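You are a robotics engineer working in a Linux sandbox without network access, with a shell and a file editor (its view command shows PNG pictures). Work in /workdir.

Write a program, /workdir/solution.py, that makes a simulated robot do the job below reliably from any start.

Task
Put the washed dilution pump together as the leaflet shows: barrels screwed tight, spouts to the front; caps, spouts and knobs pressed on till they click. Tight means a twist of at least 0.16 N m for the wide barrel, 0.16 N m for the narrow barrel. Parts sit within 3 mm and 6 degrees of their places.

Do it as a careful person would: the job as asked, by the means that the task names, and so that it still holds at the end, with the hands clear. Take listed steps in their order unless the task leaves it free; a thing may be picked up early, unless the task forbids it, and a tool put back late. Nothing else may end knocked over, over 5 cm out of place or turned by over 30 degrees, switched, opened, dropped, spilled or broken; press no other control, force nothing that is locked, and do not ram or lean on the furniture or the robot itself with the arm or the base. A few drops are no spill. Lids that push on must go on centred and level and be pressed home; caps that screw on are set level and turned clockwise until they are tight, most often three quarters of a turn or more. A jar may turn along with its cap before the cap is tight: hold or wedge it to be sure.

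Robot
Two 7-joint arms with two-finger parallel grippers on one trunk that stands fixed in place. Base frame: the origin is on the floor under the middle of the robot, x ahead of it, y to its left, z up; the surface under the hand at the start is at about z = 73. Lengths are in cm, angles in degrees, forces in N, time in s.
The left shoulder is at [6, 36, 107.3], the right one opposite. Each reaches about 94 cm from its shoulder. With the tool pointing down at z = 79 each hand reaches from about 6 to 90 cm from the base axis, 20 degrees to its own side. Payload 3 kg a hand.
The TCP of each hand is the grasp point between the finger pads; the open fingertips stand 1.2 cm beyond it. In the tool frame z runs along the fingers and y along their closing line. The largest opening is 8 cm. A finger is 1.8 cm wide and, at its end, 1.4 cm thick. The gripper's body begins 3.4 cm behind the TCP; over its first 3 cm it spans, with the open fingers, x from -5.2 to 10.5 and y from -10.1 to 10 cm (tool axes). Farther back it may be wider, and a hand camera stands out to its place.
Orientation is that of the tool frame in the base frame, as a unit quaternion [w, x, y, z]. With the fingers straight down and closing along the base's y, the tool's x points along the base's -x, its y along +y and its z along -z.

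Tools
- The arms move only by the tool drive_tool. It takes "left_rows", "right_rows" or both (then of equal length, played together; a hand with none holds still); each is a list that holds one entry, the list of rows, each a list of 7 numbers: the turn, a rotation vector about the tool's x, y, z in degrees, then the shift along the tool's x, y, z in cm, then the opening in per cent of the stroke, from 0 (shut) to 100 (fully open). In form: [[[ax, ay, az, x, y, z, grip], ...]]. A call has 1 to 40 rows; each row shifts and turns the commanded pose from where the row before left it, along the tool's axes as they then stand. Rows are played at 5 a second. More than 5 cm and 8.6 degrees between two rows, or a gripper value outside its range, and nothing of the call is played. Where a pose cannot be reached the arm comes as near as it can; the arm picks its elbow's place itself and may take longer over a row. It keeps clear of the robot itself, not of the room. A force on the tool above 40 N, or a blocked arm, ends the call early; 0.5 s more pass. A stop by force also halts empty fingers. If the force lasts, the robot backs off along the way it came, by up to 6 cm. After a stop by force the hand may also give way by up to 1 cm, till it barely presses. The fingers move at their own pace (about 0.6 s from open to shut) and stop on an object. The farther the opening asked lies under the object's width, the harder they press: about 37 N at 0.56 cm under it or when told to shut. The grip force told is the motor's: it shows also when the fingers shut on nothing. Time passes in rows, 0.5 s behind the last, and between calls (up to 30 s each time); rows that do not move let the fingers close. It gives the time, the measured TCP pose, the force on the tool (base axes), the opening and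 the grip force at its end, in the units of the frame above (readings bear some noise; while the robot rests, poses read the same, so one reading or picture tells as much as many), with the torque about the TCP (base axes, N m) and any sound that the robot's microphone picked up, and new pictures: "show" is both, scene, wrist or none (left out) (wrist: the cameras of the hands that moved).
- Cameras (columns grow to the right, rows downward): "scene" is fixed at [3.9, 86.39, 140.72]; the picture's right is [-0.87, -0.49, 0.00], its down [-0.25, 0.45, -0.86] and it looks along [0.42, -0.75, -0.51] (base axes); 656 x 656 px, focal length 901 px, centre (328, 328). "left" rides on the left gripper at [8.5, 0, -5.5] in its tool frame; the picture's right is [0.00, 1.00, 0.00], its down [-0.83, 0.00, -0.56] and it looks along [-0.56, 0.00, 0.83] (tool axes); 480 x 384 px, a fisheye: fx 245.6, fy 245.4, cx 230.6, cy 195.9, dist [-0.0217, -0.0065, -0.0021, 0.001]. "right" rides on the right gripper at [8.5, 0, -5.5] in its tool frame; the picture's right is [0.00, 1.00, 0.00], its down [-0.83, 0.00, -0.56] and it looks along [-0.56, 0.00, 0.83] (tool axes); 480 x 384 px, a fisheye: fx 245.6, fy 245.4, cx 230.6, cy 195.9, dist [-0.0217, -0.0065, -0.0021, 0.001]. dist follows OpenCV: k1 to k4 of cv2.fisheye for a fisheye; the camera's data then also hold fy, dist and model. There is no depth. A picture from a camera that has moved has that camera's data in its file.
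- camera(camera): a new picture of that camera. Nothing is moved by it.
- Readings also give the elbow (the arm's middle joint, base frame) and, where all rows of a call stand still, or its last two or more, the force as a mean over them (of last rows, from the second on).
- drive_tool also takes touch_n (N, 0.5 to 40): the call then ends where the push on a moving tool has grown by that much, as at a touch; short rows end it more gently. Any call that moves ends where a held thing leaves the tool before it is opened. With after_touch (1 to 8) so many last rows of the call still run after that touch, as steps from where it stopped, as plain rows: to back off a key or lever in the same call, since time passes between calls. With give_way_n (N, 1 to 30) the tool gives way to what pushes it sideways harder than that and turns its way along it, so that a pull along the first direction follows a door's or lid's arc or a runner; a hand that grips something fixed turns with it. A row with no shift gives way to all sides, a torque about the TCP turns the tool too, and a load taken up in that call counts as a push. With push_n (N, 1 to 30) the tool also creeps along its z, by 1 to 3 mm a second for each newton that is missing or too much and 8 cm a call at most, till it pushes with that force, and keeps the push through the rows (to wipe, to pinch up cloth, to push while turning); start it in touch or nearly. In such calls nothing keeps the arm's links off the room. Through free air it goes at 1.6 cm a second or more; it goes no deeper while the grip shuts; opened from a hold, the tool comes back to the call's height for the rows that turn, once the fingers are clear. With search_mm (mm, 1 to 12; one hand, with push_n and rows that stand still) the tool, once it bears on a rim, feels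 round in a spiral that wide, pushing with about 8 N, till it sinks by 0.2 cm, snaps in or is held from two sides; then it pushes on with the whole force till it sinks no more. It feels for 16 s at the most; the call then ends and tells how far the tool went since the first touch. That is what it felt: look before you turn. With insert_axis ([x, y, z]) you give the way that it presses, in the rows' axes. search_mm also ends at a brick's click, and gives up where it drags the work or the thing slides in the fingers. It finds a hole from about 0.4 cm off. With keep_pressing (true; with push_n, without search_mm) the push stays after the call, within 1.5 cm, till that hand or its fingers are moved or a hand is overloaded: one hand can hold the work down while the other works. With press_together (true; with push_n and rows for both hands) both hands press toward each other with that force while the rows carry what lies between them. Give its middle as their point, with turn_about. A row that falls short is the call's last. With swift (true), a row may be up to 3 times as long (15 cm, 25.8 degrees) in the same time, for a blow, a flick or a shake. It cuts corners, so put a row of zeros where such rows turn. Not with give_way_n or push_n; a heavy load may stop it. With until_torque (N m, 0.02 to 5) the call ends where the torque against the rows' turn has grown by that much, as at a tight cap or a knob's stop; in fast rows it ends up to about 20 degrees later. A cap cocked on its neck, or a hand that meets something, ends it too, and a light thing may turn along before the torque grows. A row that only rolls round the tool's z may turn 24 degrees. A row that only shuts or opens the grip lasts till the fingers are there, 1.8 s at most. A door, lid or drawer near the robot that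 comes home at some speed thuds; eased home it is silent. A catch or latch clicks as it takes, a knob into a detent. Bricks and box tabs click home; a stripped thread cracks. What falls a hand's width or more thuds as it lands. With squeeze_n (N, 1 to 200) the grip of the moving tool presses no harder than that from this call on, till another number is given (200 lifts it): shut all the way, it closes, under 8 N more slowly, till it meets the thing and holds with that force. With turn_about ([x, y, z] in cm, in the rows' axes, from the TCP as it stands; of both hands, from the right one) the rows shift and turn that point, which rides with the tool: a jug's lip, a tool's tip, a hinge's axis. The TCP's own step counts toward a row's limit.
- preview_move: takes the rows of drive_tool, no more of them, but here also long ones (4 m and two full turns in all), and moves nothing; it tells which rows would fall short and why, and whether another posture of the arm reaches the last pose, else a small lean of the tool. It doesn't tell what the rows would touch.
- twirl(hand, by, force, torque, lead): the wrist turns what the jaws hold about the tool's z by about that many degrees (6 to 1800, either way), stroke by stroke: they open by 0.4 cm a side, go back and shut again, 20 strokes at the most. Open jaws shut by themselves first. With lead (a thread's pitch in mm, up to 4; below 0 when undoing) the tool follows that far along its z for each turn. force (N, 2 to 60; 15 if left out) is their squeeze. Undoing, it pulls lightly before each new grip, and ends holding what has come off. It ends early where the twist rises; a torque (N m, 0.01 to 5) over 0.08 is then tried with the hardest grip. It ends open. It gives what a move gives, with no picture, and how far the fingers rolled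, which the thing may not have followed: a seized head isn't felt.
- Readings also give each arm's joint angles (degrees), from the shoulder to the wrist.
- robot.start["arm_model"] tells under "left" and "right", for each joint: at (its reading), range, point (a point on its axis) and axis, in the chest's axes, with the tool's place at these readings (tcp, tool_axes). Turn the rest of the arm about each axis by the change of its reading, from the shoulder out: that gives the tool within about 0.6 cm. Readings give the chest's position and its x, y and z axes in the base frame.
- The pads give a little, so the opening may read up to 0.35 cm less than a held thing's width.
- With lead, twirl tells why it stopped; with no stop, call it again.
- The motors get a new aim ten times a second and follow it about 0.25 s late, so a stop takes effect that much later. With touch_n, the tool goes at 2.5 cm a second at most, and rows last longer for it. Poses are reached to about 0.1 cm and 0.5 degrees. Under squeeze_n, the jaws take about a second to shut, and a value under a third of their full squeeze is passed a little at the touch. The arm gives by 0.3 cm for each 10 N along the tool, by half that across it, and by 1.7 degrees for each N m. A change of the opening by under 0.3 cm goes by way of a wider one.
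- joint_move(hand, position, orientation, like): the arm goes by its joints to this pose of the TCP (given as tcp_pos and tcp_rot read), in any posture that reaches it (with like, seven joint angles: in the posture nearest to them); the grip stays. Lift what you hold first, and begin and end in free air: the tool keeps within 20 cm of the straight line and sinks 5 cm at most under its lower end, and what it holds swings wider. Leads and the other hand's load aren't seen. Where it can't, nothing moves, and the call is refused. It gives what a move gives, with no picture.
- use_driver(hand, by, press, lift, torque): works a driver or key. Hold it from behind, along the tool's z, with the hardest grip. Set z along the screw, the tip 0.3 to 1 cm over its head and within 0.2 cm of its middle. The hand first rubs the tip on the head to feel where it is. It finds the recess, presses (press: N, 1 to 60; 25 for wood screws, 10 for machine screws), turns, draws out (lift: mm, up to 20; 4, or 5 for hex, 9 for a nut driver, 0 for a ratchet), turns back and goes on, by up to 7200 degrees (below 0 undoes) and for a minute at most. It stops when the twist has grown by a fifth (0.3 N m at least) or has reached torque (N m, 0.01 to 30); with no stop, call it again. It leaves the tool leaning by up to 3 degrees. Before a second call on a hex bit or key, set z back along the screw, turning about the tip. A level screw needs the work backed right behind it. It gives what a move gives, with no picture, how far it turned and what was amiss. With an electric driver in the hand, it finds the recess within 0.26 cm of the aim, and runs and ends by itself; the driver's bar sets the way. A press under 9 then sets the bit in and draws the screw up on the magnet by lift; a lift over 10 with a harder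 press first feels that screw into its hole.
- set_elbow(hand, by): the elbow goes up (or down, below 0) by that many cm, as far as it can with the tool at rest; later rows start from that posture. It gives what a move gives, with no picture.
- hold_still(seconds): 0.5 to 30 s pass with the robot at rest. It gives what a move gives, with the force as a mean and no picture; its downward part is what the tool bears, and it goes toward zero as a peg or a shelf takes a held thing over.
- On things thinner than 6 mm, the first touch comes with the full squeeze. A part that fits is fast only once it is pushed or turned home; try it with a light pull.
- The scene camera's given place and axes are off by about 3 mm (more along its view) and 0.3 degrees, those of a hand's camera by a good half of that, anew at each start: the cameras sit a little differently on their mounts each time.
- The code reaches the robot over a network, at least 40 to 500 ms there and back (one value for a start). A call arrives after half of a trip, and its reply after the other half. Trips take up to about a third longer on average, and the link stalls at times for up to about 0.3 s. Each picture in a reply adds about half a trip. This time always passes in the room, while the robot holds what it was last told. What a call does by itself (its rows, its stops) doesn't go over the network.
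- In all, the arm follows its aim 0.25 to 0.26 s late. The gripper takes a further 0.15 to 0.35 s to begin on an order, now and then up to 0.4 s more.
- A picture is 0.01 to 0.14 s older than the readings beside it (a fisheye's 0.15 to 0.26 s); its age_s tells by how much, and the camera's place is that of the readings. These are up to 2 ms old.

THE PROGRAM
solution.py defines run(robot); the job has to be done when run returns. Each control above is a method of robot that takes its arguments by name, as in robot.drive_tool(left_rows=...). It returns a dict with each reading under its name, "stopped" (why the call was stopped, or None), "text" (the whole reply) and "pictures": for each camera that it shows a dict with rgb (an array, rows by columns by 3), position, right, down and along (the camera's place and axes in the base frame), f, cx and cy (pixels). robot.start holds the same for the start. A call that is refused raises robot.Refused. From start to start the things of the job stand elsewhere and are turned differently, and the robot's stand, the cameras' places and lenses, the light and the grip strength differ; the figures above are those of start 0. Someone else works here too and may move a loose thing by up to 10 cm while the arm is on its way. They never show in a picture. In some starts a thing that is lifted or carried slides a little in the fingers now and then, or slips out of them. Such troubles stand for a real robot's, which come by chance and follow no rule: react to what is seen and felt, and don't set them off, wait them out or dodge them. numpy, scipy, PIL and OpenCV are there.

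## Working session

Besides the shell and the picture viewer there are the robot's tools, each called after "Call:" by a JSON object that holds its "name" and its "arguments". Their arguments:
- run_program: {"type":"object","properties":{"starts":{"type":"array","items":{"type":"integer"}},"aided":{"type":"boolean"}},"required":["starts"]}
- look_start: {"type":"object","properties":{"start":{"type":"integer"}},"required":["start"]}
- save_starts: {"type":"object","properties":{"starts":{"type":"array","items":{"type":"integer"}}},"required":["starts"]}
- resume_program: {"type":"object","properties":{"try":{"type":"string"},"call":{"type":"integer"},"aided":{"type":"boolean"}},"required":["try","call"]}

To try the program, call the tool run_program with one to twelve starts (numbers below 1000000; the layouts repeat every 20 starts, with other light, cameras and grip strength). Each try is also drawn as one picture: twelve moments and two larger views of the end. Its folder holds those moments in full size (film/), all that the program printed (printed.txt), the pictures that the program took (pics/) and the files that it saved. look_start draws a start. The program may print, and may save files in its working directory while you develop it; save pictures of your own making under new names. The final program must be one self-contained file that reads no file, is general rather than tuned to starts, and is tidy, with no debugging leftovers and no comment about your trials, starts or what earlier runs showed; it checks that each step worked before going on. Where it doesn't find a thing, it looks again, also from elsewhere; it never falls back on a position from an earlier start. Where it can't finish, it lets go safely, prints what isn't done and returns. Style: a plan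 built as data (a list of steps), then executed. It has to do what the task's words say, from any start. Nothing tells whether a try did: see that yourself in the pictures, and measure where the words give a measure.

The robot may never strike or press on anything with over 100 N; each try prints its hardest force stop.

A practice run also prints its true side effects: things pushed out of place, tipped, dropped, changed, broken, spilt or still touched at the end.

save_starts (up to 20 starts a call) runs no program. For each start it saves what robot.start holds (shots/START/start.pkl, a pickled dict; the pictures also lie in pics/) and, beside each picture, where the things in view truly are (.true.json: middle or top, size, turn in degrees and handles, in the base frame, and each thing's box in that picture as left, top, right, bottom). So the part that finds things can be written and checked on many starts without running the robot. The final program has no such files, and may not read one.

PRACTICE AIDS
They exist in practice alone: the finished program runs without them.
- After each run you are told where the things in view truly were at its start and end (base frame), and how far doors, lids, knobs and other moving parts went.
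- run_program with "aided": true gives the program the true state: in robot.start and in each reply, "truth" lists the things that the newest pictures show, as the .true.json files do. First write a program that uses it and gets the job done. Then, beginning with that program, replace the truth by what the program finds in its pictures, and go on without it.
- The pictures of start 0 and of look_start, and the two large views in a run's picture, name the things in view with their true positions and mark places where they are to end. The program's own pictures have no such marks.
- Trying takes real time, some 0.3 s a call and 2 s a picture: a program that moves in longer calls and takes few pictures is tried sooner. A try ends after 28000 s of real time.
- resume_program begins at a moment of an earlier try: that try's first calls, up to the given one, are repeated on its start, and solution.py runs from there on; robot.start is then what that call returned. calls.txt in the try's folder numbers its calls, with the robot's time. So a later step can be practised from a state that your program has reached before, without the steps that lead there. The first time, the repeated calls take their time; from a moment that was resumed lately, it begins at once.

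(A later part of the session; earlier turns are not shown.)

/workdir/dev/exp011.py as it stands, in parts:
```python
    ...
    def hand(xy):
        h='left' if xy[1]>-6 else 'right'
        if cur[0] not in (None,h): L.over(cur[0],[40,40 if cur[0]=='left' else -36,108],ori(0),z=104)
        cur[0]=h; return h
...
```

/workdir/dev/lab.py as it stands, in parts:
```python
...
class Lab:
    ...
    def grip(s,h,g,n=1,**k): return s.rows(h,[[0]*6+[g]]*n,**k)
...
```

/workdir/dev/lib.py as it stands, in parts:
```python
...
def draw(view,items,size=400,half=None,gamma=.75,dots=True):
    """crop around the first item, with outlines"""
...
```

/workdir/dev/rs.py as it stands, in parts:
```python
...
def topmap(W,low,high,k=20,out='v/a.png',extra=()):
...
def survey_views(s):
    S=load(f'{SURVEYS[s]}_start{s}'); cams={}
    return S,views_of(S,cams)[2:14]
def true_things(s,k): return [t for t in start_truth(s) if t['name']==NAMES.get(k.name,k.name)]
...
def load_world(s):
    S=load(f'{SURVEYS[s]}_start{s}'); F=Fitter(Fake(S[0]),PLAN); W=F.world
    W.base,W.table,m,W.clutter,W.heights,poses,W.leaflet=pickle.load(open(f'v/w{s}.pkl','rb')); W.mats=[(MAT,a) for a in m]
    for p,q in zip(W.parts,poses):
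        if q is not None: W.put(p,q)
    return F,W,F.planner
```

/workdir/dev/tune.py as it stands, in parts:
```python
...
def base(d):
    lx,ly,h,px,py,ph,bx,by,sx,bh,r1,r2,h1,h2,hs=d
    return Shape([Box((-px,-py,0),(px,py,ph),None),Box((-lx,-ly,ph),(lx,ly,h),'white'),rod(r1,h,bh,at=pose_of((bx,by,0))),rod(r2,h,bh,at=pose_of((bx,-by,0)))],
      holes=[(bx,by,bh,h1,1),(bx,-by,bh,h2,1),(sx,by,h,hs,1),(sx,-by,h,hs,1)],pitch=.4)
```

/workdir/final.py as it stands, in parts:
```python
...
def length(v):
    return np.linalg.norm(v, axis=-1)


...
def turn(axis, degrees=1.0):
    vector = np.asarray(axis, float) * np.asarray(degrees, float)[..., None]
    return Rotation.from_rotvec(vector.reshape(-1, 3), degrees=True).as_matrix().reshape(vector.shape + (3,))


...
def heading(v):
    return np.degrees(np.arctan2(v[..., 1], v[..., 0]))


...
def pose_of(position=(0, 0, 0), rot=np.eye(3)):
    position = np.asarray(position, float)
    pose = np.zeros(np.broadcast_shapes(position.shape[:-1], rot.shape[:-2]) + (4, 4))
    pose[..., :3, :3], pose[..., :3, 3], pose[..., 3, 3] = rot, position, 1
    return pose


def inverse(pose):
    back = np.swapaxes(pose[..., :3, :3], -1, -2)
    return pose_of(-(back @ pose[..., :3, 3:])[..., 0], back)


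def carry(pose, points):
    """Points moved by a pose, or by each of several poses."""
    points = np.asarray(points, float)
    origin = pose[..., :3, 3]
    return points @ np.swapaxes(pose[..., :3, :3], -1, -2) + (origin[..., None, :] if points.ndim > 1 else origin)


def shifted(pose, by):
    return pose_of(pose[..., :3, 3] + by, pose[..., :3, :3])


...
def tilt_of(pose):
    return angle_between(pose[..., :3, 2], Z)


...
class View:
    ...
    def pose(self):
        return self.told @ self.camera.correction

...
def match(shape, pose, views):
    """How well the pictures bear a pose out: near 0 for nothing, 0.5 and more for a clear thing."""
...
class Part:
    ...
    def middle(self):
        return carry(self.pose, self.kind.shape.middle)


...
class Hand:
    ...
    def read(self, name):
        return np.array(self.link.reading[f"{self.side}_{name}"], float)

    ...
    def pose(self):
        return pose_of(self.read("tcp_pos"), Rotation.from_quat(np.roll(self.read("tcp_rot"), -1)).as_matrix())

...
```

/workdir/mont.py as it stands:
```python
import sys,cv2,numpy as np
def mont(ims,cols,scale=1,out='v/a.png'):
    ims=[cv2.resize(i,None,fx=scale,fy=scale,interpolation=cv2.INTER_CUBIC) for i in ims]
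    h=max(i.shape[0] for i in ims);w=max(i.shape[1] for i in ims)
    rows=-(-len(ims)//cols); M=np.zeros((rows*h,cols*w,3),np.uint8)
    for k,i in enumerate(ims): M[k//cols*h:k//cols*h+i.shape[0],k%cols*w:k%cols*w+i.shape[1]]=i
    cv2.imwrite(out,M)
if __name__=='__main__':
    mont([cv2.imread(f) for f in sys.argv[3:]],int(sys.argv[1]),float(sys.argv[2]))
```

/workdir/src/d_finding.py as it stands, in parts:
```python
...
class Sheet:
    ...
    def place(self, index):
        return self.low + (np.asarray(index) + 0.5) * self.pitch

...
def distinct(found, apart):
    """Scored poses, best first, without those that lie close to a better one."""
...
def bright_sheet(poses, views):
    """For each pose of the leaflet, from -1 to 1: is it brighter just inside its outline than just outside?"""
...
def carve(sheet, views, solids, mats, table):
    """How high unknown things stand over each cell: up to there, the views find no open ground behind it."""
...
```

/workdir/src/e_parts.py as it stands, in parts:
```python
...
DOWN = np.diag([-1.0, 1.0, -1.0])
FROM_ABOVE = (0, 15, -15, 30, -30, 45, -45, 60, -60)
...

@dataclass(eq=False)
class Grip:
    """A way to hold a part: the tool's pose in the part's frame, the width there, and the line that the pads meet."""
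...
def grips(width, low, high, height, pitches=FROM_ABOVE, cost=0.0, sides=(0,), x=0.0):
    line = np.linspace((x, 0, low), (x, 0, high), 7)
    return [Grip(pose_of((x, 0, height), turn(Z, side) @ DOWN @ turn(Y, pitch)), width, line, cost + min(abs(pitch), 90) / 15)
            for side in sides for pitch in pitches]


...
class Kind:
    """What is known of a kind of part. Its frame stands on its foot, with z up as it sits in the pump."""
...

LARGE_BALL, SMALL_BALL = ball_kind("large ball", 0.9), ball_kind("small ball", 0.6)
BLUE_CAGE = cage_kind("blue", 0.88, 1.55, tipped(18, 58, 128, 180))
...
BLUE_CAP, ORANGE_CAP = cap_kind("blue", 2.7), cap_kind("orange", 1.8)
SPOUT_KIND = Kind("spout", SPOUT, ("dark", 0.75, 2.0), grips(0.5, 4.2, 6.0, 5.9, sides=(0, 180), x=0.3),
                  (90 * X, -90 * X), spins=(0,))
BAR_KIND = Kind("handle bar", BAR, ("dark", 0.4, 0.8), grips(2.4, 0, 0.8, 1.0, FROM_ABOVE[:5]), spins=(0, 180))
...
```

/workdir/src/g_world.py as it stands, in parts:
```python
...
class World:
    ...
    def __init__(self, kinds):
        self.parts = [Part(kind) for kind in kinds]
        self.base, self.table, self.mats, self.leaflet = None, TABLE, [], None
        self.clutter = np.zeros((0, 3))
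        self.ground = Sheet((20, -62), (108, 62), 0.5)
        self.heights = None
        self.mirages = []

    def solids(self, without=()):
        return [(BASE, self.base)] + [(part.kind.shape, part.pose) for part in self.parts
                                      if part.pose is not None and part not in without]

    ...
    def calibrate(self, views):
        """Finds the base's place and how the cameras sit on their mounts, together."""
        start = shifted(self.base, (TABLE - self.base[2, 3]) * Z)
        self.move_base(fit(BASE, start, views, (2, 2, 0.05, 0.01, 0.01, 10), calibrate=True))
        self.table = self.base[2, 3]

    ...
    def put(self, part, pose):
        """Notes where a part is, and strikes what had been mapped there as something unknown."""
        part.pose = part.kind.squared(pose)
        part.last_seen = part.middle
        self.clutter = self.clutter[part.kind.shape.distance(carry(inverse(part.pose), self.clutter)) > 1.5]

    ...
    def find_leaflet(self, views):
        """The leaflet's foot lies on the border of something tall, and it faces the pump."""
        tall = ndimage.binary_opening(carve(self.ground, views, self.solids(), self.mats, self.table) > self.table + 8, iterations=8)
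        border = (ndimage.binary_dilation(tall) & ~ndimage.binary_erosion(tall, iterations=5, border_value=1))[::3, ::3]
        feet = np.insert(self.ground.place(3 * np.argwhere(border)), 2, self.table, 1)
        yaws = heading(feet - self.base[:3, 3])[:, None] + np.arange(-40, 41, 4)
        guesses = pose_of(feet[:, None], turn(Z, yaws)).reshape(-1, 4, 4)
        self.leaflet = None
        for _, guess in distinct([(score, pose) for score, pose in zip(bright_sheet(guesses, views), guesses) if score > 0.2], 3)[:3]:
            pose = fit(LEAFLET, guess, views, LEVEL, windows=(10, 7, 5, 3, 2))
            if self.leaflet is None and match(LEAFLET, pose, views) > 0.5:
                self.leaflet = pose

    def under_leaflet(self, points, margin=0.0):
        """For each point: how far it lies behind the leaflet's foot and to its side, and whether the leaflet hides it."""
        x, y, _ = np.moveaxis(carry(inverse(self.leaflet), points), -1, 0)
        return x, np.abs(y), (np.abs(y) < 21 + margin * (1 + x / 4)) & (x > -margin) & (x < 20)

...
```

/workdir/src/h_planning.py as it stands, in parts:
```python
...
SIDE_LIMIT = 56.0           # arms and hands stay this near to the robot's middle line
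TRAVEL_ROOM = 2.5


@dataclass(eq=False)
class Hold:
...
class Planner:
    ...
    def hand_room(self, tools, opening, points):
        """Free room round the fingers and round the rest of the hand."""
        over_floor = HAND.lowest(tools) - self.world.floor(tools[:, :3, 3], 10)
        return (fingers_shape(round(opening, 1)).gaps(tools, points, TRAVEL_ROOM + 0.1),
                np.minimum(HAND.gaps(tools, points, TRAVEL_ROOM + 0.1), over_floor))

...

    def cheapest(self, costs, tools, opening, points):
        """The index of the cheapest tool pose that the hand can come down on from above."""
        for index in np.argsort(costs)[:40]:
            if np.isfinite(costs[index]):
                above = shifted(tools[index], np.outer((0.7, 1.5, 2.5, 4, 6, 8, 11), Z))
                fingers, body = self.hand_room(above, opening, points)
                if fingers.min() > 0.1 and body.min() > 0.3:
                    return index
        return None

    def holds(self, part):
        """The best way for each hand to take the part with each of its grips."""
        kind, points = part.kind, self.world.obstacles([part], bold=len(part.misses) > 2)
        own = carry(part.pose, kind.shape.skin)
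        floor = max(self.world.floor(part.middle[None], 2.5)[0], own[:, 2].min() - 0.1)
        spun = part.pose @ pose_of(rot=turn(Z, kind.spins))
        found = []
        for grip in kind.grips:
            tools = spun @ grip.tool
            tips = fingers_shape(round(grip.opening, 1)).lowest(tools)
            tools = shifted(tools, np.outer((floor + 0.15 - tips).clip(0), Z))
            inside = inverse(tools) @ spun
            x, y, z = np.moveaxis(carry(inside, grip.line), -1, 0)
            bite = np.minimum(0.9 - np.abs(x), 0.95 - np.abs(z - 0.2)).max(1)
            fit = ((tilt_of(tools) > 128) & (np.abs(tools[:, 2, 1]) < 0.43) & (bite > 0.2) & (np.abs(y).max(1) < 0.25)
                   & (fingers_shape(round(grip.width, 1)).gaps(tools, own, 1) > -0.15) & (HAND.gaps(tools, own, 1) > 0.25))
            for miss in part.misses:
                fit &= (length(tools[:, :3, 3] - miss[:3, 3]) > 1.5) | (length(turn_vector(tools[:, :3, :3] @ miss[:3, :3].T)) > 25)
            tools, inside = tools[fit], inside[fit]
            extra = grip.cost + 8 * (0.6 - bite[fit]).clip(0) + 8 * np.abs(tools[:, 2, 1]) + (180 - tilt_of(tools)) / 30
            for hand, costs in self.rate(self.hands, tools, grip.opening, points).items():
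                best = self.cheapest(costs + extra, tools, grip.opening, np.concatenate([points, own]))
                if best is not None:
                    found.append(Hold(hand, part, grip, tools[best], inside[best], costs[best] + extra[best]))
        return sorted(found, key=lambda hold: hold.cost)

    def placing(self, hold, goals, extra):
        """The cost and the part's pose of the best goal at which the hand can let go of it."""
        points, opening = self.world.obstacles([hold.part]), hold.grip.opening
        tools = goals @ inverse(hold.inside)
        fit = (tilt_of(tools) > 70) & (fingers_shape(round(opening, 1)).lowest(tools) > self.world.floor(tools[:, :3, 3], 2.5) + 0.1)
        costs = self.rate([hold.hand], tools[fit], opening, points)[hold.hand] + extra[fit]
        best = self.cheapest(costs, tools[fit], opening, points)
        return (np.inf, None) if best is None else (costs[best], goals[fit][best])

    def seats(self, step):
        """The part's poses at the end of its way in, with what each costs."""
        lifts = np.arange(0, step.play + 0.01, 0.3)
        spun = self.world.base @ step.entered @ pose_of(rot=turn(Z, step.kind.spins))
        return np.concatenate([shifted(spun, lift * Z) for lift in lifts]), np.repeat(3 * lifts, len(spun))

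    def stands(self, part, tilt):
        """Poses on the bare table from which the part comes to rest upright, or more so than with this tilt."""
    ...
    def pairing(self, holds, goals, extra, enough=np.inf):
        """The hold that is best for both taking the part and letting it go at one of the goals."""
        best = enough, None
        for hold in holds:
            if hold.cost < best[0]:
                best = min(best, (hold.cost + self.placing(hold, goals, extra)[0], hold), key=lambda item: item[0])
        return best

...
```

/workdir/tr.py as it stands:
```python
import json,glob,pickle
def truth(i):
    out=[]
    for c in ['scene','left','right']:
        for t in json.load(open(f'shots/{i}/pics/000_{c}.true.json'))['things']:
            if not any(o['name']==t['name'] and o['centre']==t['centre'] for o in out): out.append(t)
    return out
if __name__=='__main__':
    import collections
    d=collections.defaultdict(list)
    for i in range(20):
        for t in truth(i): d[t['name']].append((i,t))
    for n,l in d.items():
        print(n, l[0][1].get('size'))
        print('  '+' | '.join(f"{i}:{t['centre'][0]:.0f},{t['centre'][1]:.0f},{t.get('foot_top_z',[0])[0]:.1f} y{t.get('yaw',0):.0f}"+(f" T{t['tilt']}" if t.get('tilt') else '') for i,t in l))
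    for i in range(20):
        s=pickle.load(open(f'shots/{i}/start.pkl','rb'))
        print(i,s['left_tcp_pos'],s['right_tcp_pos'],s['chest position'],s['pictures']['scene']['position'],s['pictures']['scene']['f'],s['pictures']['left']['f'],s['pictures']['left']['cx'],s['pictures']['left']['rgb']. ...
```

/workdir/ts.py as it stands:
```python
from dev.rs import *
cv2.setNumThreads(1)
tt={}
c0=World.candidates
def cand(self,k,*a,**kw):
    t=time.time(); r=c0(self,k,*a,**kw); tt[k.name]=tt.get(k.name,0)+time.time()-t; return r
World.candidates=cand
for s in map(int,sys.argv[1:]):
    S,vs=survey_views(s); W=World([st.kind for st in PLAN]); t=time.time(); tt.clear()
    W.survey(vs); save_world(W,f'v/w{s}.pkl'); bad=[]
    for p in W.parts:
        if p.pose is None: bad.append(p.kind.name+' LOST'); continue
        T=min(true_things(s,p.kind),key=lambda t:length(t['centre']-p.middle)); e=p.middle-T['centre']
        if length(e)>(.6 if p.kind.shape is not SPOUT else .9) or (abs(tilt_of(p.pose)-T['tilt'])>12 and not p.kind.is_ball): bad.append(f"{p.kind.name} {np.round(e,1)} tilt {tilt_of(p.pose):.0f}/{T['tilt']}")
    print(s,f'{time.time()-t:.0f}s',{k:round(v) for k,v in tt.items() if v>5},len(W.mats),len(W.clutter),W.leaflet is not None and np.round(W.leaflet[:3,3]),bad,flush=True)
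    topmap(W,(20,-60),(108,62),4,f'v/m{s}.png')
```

```bash
cd /workdir && python3 - <<'E'
s=open('src/g_world.py').read()
s=s.replace('''        yaws = heading(feet - self.base[:3, 3])''','''        feet = feet[np.abs(feet[:, 1]) < 42]
        yaws = heading(feet - self.base[:3, 3])''')
old=s[s.index("        self.leaflet = None\n        for _, guess"):s.index("    def under_leaflet")]
new='''        likely = distinct([(score, pose) for score, pose in zip(bright_sheet(guesses, views), guesses) if score > 0.2], 3)
        poses = [fit(LEAFLET, guess, views, LEVEL, windows=(10, 7, 5, 3, 2)) for _, guess in likely[:4]]
        self.leaflet = max([(0.5, None)] + [(match(LEAFLET, pose, views), pose) for pose in poses], key=lambda item: item[0])[1]

'''
s=s.replace(old,new)
s=s.replace("        self.mirages = []\n","        self.mirages, self.sockets = [], []\n",1)
open('src/g_world.py','w').write(s)

s=open('src/e_parts.py').read()
s=s.replace('''SPOUT_KIND = Kind("spout", SPOUT, ("dark", 0.75, 2.0), grips(0.5, 4.2, 6.0, 5.9, sides=(0, 180), x=0.3),
                  (90 * X, -90 * X), spins=(0,))''','''SPOUT_KIND = Kind("spout", SPOUT, ("dark", 0.75, 2.0), spout_grips(), (90 * X, -90 * X), spins=(0,))''')
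s=s.replace('''LARGE_BALL, SMALL_BALL = ''','''def spout_grips():
    """At the bend; else by the nut from the side, or on the level stretch with the hand rolled about it."""
    level = np.linspace((1.5, 0, 6.3), (2.7, 0, 6.3), 3)
    rolled = [Grip(pose_of((2.1, 0, 6.3), turn(X, roll) @ turn(Z, side) @ DOWN @ turn(Y, pitch)), 0.5, level, 6 + abs(roll) / 15)
              for side in (0, 180) for roll in (0, 20, -20, 35, -35, 50, -50) for pitch in (0, 20, -20)]
    return (grips(0.5, 4.2, 6.0, 5.9, FROM_ABOVE + (8, -8, 22, -22), sides=(0, 180), x=0.3) + rolled
            + grips(1.46, 1.15, 3.0, 2.7, (45, -45, 60, -60, 75, -75, 90, -90), cost=3, sides=(90, 270, 120, 240, 60, 300)))


LARGE_BALL, SMALL_BALL = ''')
open('src/e_parts.py','w').write(s)

s=open('src/h_planning.py').read()
old=s[s.index("    def cheapest("):s.index("    def holds(")]
new='''    def cheapest(self, costs, tools, opening, points, own):
        """The index of the cheapest tool pose that the hand can leave both with the part and without it."""
        rises = np.outer((0.7, 1.5, 2.5, 4, 6, 8, 11), Z)
        for index in np.argsort(costs)[:40]:
            if np.isfinite(costs[index]):
                back = backed(tools[index], np.linspace(0.3, 1, 3) * BACK_OFF)
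                empty = self.hand_room(np.concatenate([back, shifted(back[-1], rises)]), opening, np.concatenate([points, own[index]]))
                fingers, body = np.hstack([empty, self.hand_room(shifted(tools[index], rises), max(opening - 1.3, 0), points)])
                if fingers.min() > 0.1 and body.min() > 0.25:
                    return index
        return None

'''
s=s.replace(old,new)
s=s.replace('''@dataclass(eq=False)
class Hold:''','''BACK_OFF = 2.0              # the fingers come and go along their own length for this far


def backed(tool, by=BACK_OFF):
    return tool @ pose_of(np.multiply.outer(by, -Z))


@dataclass(eq=False)
class Hold:''').replace("TRAVEL_ROOM = 2.5\n\n\nBACK","TRAVEL_ROOM = 2.5\nBACK")
s=s.replace("best = self.cheapest(costs + extra, tools, grip.opening, np.concatenate([points, own]))","best = self.cheapest(costs + extra, tools, grip.opening, points, [own] * len(tools))")
s=s.replace("best = self.cheapest(costs, tools[fit], opening, points)","best = self.cheapest(costs, tools[fit], opening, points, carry(goals[fit], hold.part.kind.shape.skin))")
s=s.replace('''            for miss in part.misses:
''','''            fit[fit] = [abs(level) < 0.43 or grip.width < 0.6 for level in tools[fit, 2, 1]]
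            for miss in part.misses:
''').replace(" & (np.abs(tools[:, 2, 1]) < 0.43) & (bite"," & (bite")
s=s.replace("            fit[fit] = [abs(level) < 0.43 or grip.width < 0.6 for level in tools[fit, 2, 1]]\n","            fit &= (np.abs(tools[:, 2, 1]) < 0.43) | (grip.width < 0.6)\n")
open('src/h_planning.py','w').write(s)
E
cat > t.py <<'E'
from dev.rs import *
cv2.setNumThreads(1)
only=os.environ.get('ONLY')
for s in map(int,sys.argv[1:]):
    F,W,P=load_world(s)
    for p in W.parts:
        T=true_things(s,p.kind); T=min(T,key=lambda t:length(t['centre']-p.middle))
        if length(T['centre']-p.middle)>1.5 or abs(T['tilt']-tilt_of(p.pose))>12 and not p.kind.is_ball:
            R=turn(Z,T['yaw'])@turn(Y,T['tilt'])
            if p.kind is BAR_KIND: R=turn(Z,T['yaw'])
            W.put(p,pose_of(np.array(T['centre'])-R@p.kind.shape.middle,R))
    for step in PLAN:
        p=min([p for p in W.parts if p.kind is step.kind and not p.fitted],key=lambda p:length(p.middle-(W.base@step.home)[:3,3]+(0,-20*np.sign(step.place[1])*W.base[1,1],0)))
        if not only or p.kind.name in only:
            t=time.time(); holds=P.holds(p); c,hold=P.pairing(holds,*P.seats(step))
            d=P.pairing(holds,*P.stands(p,tilt_of(p.pose)),c-14) if c>18 and p.kind is not SPOUT_KIND else (0,None)
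            H=d[1] or hold; txt=''
            if H:
                g=P.placing(H,*(P.stands(p,tilt_of(p.pose)) if d[1] else P.seats(step)))[1]; T=g@inverse(H.inside)
                txt=f'{H.hand.side} pick {H.cost:.1f} tilt {180-tilt_of(H.tool):.0f} w{H.grip.width} x{H.grip.tool[0,3]} | put tilt {180-tilt_of(T):.0f} {tilt_of(g):.0f}'
            if c>12 or only: print(s,p.kind.name,np.round(p.middle),f'T{tilt_of(p.pose):.0f}',len(holds),f'{c:.1f}','STAGE %.1f'%d[0] if d[1] else '',txt,f'| {time.time()-t:.0f}s',flush=True)
        p.pose,p.fitted=W.base@step.home,True
E
export OMP_NUM_THREADS=1; (python3 ts.py 6 7 > o1.txt; python3 t.py 0 1 2 3 4 5 6 7 8 >> o1.txt 2>&1 ) & python3 ts.py 17 > o2.txt; timeout 520 python3 t.py 18 10 11 12 13 15 16 17 19 >> o2.txt 2>&1; wait; cat o1.txt o2.txt
```

```text
6 37s {} 2 10588 [ 85. -24.  73.] ['small ball [0.1 0.1 0.7] tilt 0/0']
7 32s {} 2 9088 [90. -3. 73.] []
0 small ball [ 66. -14.  74.] T0 2 12.3  left pick 11.0 tilt 15 w1.2 x0.0 | put tilt 15 0 | 0s
0 knob [55. 42. 74.] T180 0 inf   | 0s
1 small ball [81. -1. 74.] T0 0 inf   | 0s
1 orange cap [ 75. -31.  74.] T4 2 13.9  right pick 10.8 tilt 29 w3.6 x0.0 | put tilt 30 0 | 0s
1 knob [54. 43. 74.] T180 0 inf   | 0s
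2 large ball [63. 17. 75.] T0 2 12.3  left pick 10.4 tilt 45 w1.8 x0.0 | put tilt 45 0 | 0s
2 small ball [68.  9. 74.] T0 0 inf   | 0s
2 spout [82. -6. 77.] T1 19 14.7  left pick 14.7 tilt 27 w0.5 x2.1 | put tilt 28 0 | 3s
2 handle bar [ 77. -20.  75.] T2 0 inf   | 0s
3 small ball [72. -2. 74.] T0 0 inf   | 0s
3 orange cap [ 80. -31.  74.] T4 0 inf   | 0s
3 spout [ 88. -10.  77.] T1 4 21.4  right pick 17.5 tilt 21 w0.5 x2.1 | put tilt 20 0 | 2s
3 handle bar [ 82. -25.  75.] T1 1 12.6  right pick 11.5 tilt 30 w2.4 x0.0 | put tilt 30 0 | 0s
3 knob [82. -5. 75.] T3 0 inf   | 0s
4 orange cage [ 84. -15.  74.] T108 0 inf   | 0s
5 handle bar [ 71. -25.  75.] T2 0 inf   | 0s
6 orange cage [ 74. -23.  75.] T2 0 inf   | 1s
7 spout [ 83. -15.  77.] T2 15 24.3  right pick 20.4 tilt 21 w0.5 x2.1 | put tilt 20 0 | 2s
7 handle bar [ 77. -30.  75.] T0 0 inf   | 0s
8 blue cage [49. 41. 74.] T128 1 inf STAGE 43.6 left pick 24.0 tilt 27 w3.1 x0.0 | put tilt 17 88 | 2s
8 orange cage [ 64. -31.  74.] T2 1 15.7  right pick 14.1 tilt 28 w1.2 x0.0 | put tilt 30 0 | 1s
8 orange cap [63. -9. 74.] T24 1 15.9  right pick 13.7 tilt 38 w3.6 x0.0 | put tilt 15 0 | 0s
17 36s {} 2 8032 False ['orange cap [-0.1  0.1 -0.1] tilt 7/22', 'handle bar [10.8 17.7 -1.8] tilt 12/0']
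18 spout [ 75. -21.  77.] T4 45 inf   | 4s
18 spout [57. 15. 77.] T4 56 inf   | 3s
18 handle bar [63. 30. 75.] T5 0 inf   | 0s
18 knob [73.  2. 74.] T180 0 inf   | 0s
18 knob [74.  5. 74.] T149 0 inf   | 0s
10 small ball [ 61. -31.  73.] T0 0 inf   | 0s
10 handle bar [ 72. -25.  75.] T2 0 inf   | 0s
10 knob [51. 40. 74.] T83 0 inf   | 0s
11 small ball [82. -2. 74.] T0 0 inf   | 0s
12 small ball [ 72. -19.  74.] T0 0 inf   | 0s
13 handle bar [ 78. -30.  75.] T1 0 inf   | 0s
16 spout [ 88. -10.  77.] T4 3 inf   | 3s
16 handle bar [ 82. -25.  75.] T2 0 inf   | 0s
17 large ball [57.  7. 74.] T0 0 inf   | 0s
17 orange cage [90. 10. 74.] T3 0 inf   | 1s
17 orange cap [76.  0. 74.] T22 2 13.2  right pick 7.9 tilt 7 w3.6 x0.0 | put tilt 15 0 | 0s
17 spout [ 89. -11.  77.] T2 0 inf   | 0s
17 handle bar [ 83. -26.  75.] T0 0 inf   | 0s
19 handle bar [ 78. -30.  75.] T1 0 inf   | 0s
```

```bash
cd /workdir && cat > t2.py <<'E'
from dev.rs import *
ims=[]
for s,k in ((1,SMALL_BALL),(2,SMALL_BALL),(3,SMALL_BALL),(10,SMALL_BALL),(11,SMALL_BALL),(12,SMALL_BALL),(17,LARGE_BALL),(2,BAR_KIND),(5,BAR_KIND),(3,ORANGE_CAP),(6,ORANGE_CAGE),(0,KNOB_KIND)):
    F,W,P=load_world(s); p=[p for p in W.parts if p.kind is k]; p=max(p,key=lambda p:p.middle[1]); m=p.middle
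    topmap(W,m[:2]-10,m[:2]+10,20,'v/b.png'); im=cv2.imread('v/b.png'); im=cv2.resize(im,(400,400)); cv2.putText(im,f'{s} {k.name}',(5,20),0,.7,(255,255,0),2); im[:,-1]=255; im[-1]=255; ims.append(im)
mont(ims,4,1)
E
OMP_NUM_THREADS=1 python3 t2.py
```

```text
(no output)
```

View /workdir/v/a.png

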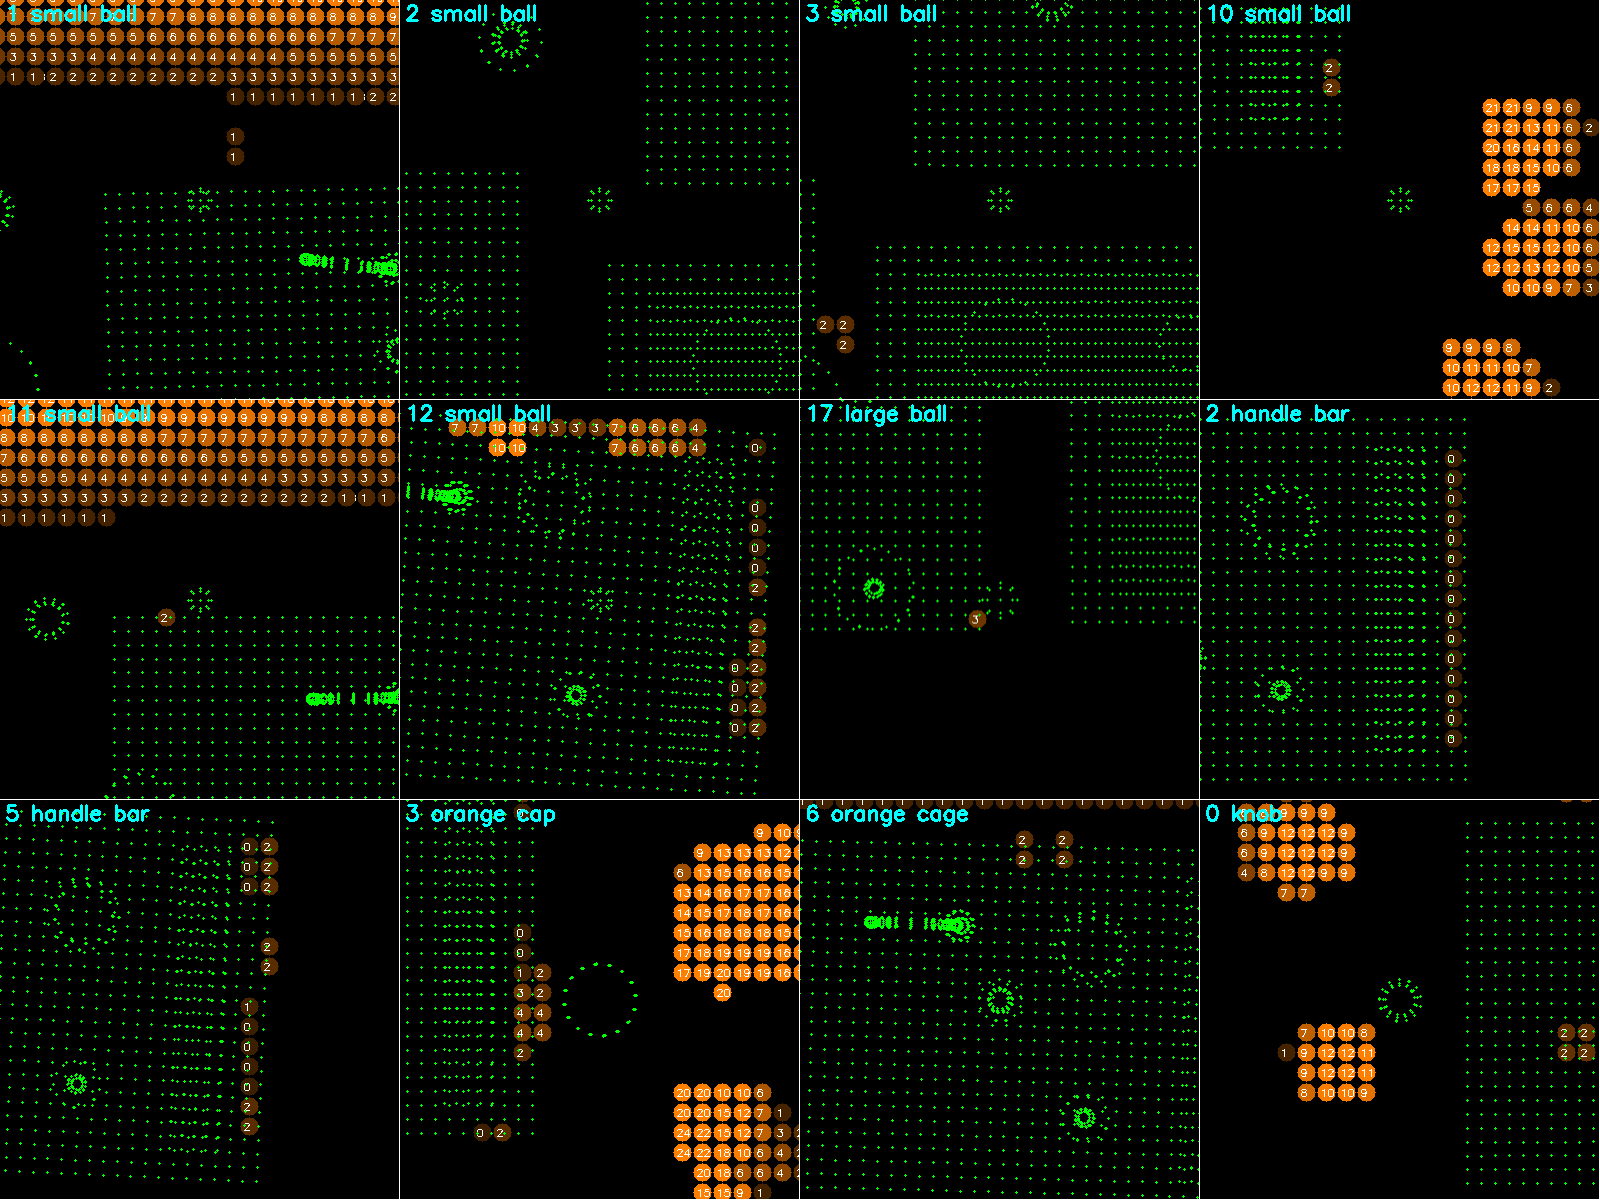

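```bash
cd /workdir && cat > t2.py <<'E'
from dev.rs import *
import lib
ims=[]; f0=fit
for s in (6,7,17):
    F,W,P=load_world(s); S,vs=survey_views(s); W.calibrate(vs)
    for p in W.parts: p.pose=None
    got=[]
    def ff(shape,pose,*a,**k):
        r=f0(shape,pose,*a,**k)
        if shape is LEAFLET: print(s,pose[:3,3],round(heading(pose[:3,0])),bright_sheet(pose[None],vs),r[:3,3],round(heading(r[:3,0])),round(match(shape,r,vs),2)); got.append(r)
        return r
    lib.fit=ff; W.find_leaflet(vs); lib.fit=f0
    if got: ims+=[draw(v,[(LEAFLET,got[0])],400) for v in vs[8:]]
    h=carve(W.ground,vs,W.solids(),W.mats,W.table); ims.append(cv2.resize(cv2.cvtColor(np.uint8((h[::-1,::-1]-W.table)*8),cv2.COLOR_GRAY2BGR),(400,400)))
mont(ims,5,.8)
E
OMP_NUM_THREADS=1 python3 t2.py
```

```text
6 [ 84.75 -12.25  73.02] 0 [0.55] [ 84.8  -11.81  72.99] 0 0.51
6 [ 84.75 -24.25  73.02] -1 [0.54] [ 84.76 -23.86  73.01] 0 0.51
6 [84.75 -7.75 73.02] 0 [0.5] [84.82 -8.03 72.98] 0 0.48
6 [ 84.75 -28.75  73.02] 0 [0.48] [ 84.74 -27.52  73.02] 0 0.45
7 [89.25 -3.25 72.98] -4 [0.5] [89.83 -2.87 73.  ] -4 0.58
7 [90.75  4.25 72.98] -6 [0.48] [90.3   3.95 72.99] -4 0.48
7 [90.75 -0.25 72.98] -8 [0.44] [89.99 -0.54 73.  ] -4 0.53
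7 [90.75  8.75 72.98] -4 [0.41] [90.62  8.51 72.97] -4 0.44
17 [96.75  5.75 73.  ] -3 [0.52] [95.99  5.32 73.09] -1 0.42
17 [95.25  1.25 73.  ] -2 [0.49] [95.87  0.77 73.1 ] -1 0.49
17 [ 95.25 -15.25  73.  ] -2 [0.48] [ 95.51 -15.08  73.09] -1 0.46
17 [96.75 10.25 73.  ] -5 [0.44] [96.13  9.69 73.06] -2 0.37
```

View /workdir/v/a.png

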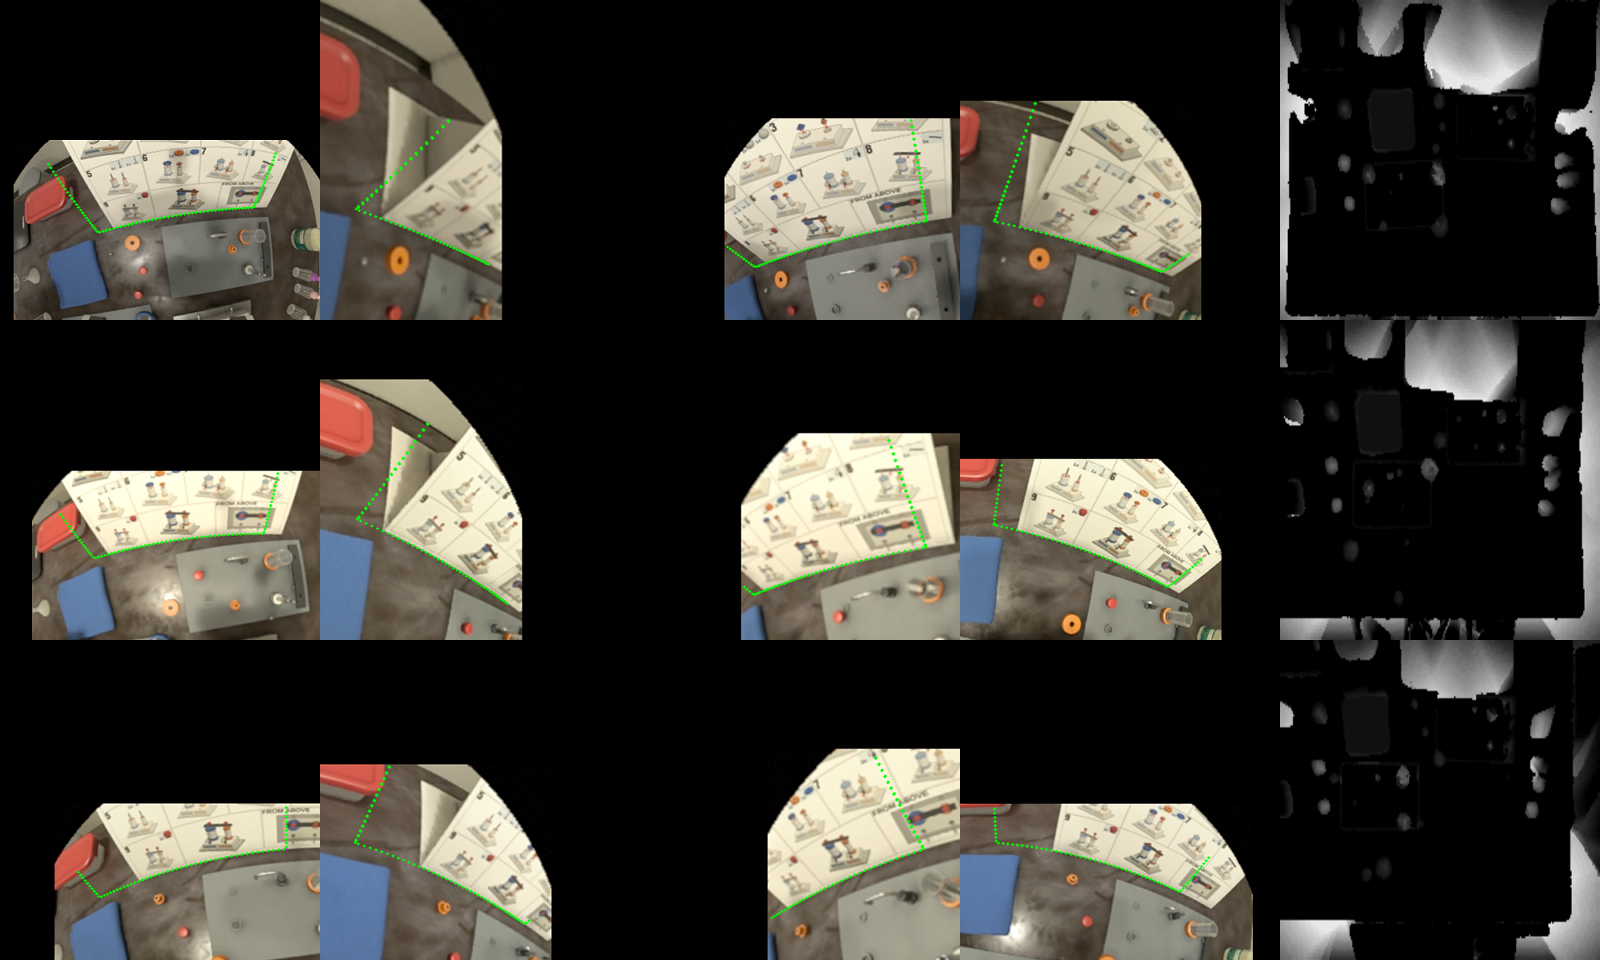

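```bash
cd /workdir && ls && wc -l src/*.py && cat dev/mk.sh dev/build.sh
```

```text
__pycache__
dev
final.py
mont.py
mount0.pkl
o1.txt
o2.txt
pics
runs
shots
solution.py
src
start0
t.py
t2.py
tr.py
ts.py
v
  101 src/a_geometry.py
  243 src/b_shapes.py
  207 src/c_vision.py
  201 src/d_finding.py
  143 src/e_parts.py
  191 src/f_robot.py
  204 src/g_world.py
  191 src/h_planning.py
  336 src/i_skills.py
   60 src/j_plan.py
 1877 total
#!/bin/bash
# development version of solution.py; $1 = extra arguments of dev_run
cat > /workdir/solution.py <<EOT
import os; os.environ['OMP_NUM_THREADS']=os.environ['OPENBLAS_NUM_THREADS']='1'
def run(robot):
    G={'__name__':'__main__'}
    exec(open('/workdir/dev/lib.py').read(),G); exec(compile(open('/workdir/dev/hooks.py').read(),'hooks','exec'),G)
    G['cv2'].setNumThreads(1); G['dev_run'](robot,$1)
EOT
rm -f /workdir/STOP
#!/bin/bash
# the self-contained program
cd /workdir; python3 - <<'P'
import glob
parts=[open(f).read().strip('\n') for f in sorted(glob.glob('src/[a-y]_*.py'))]
open('final.py','w').write('\n\n\n'.join(parts)+'\n')
P
python3 -c "import runpy; runpy.run_path('final.py')" && wc final.py
```

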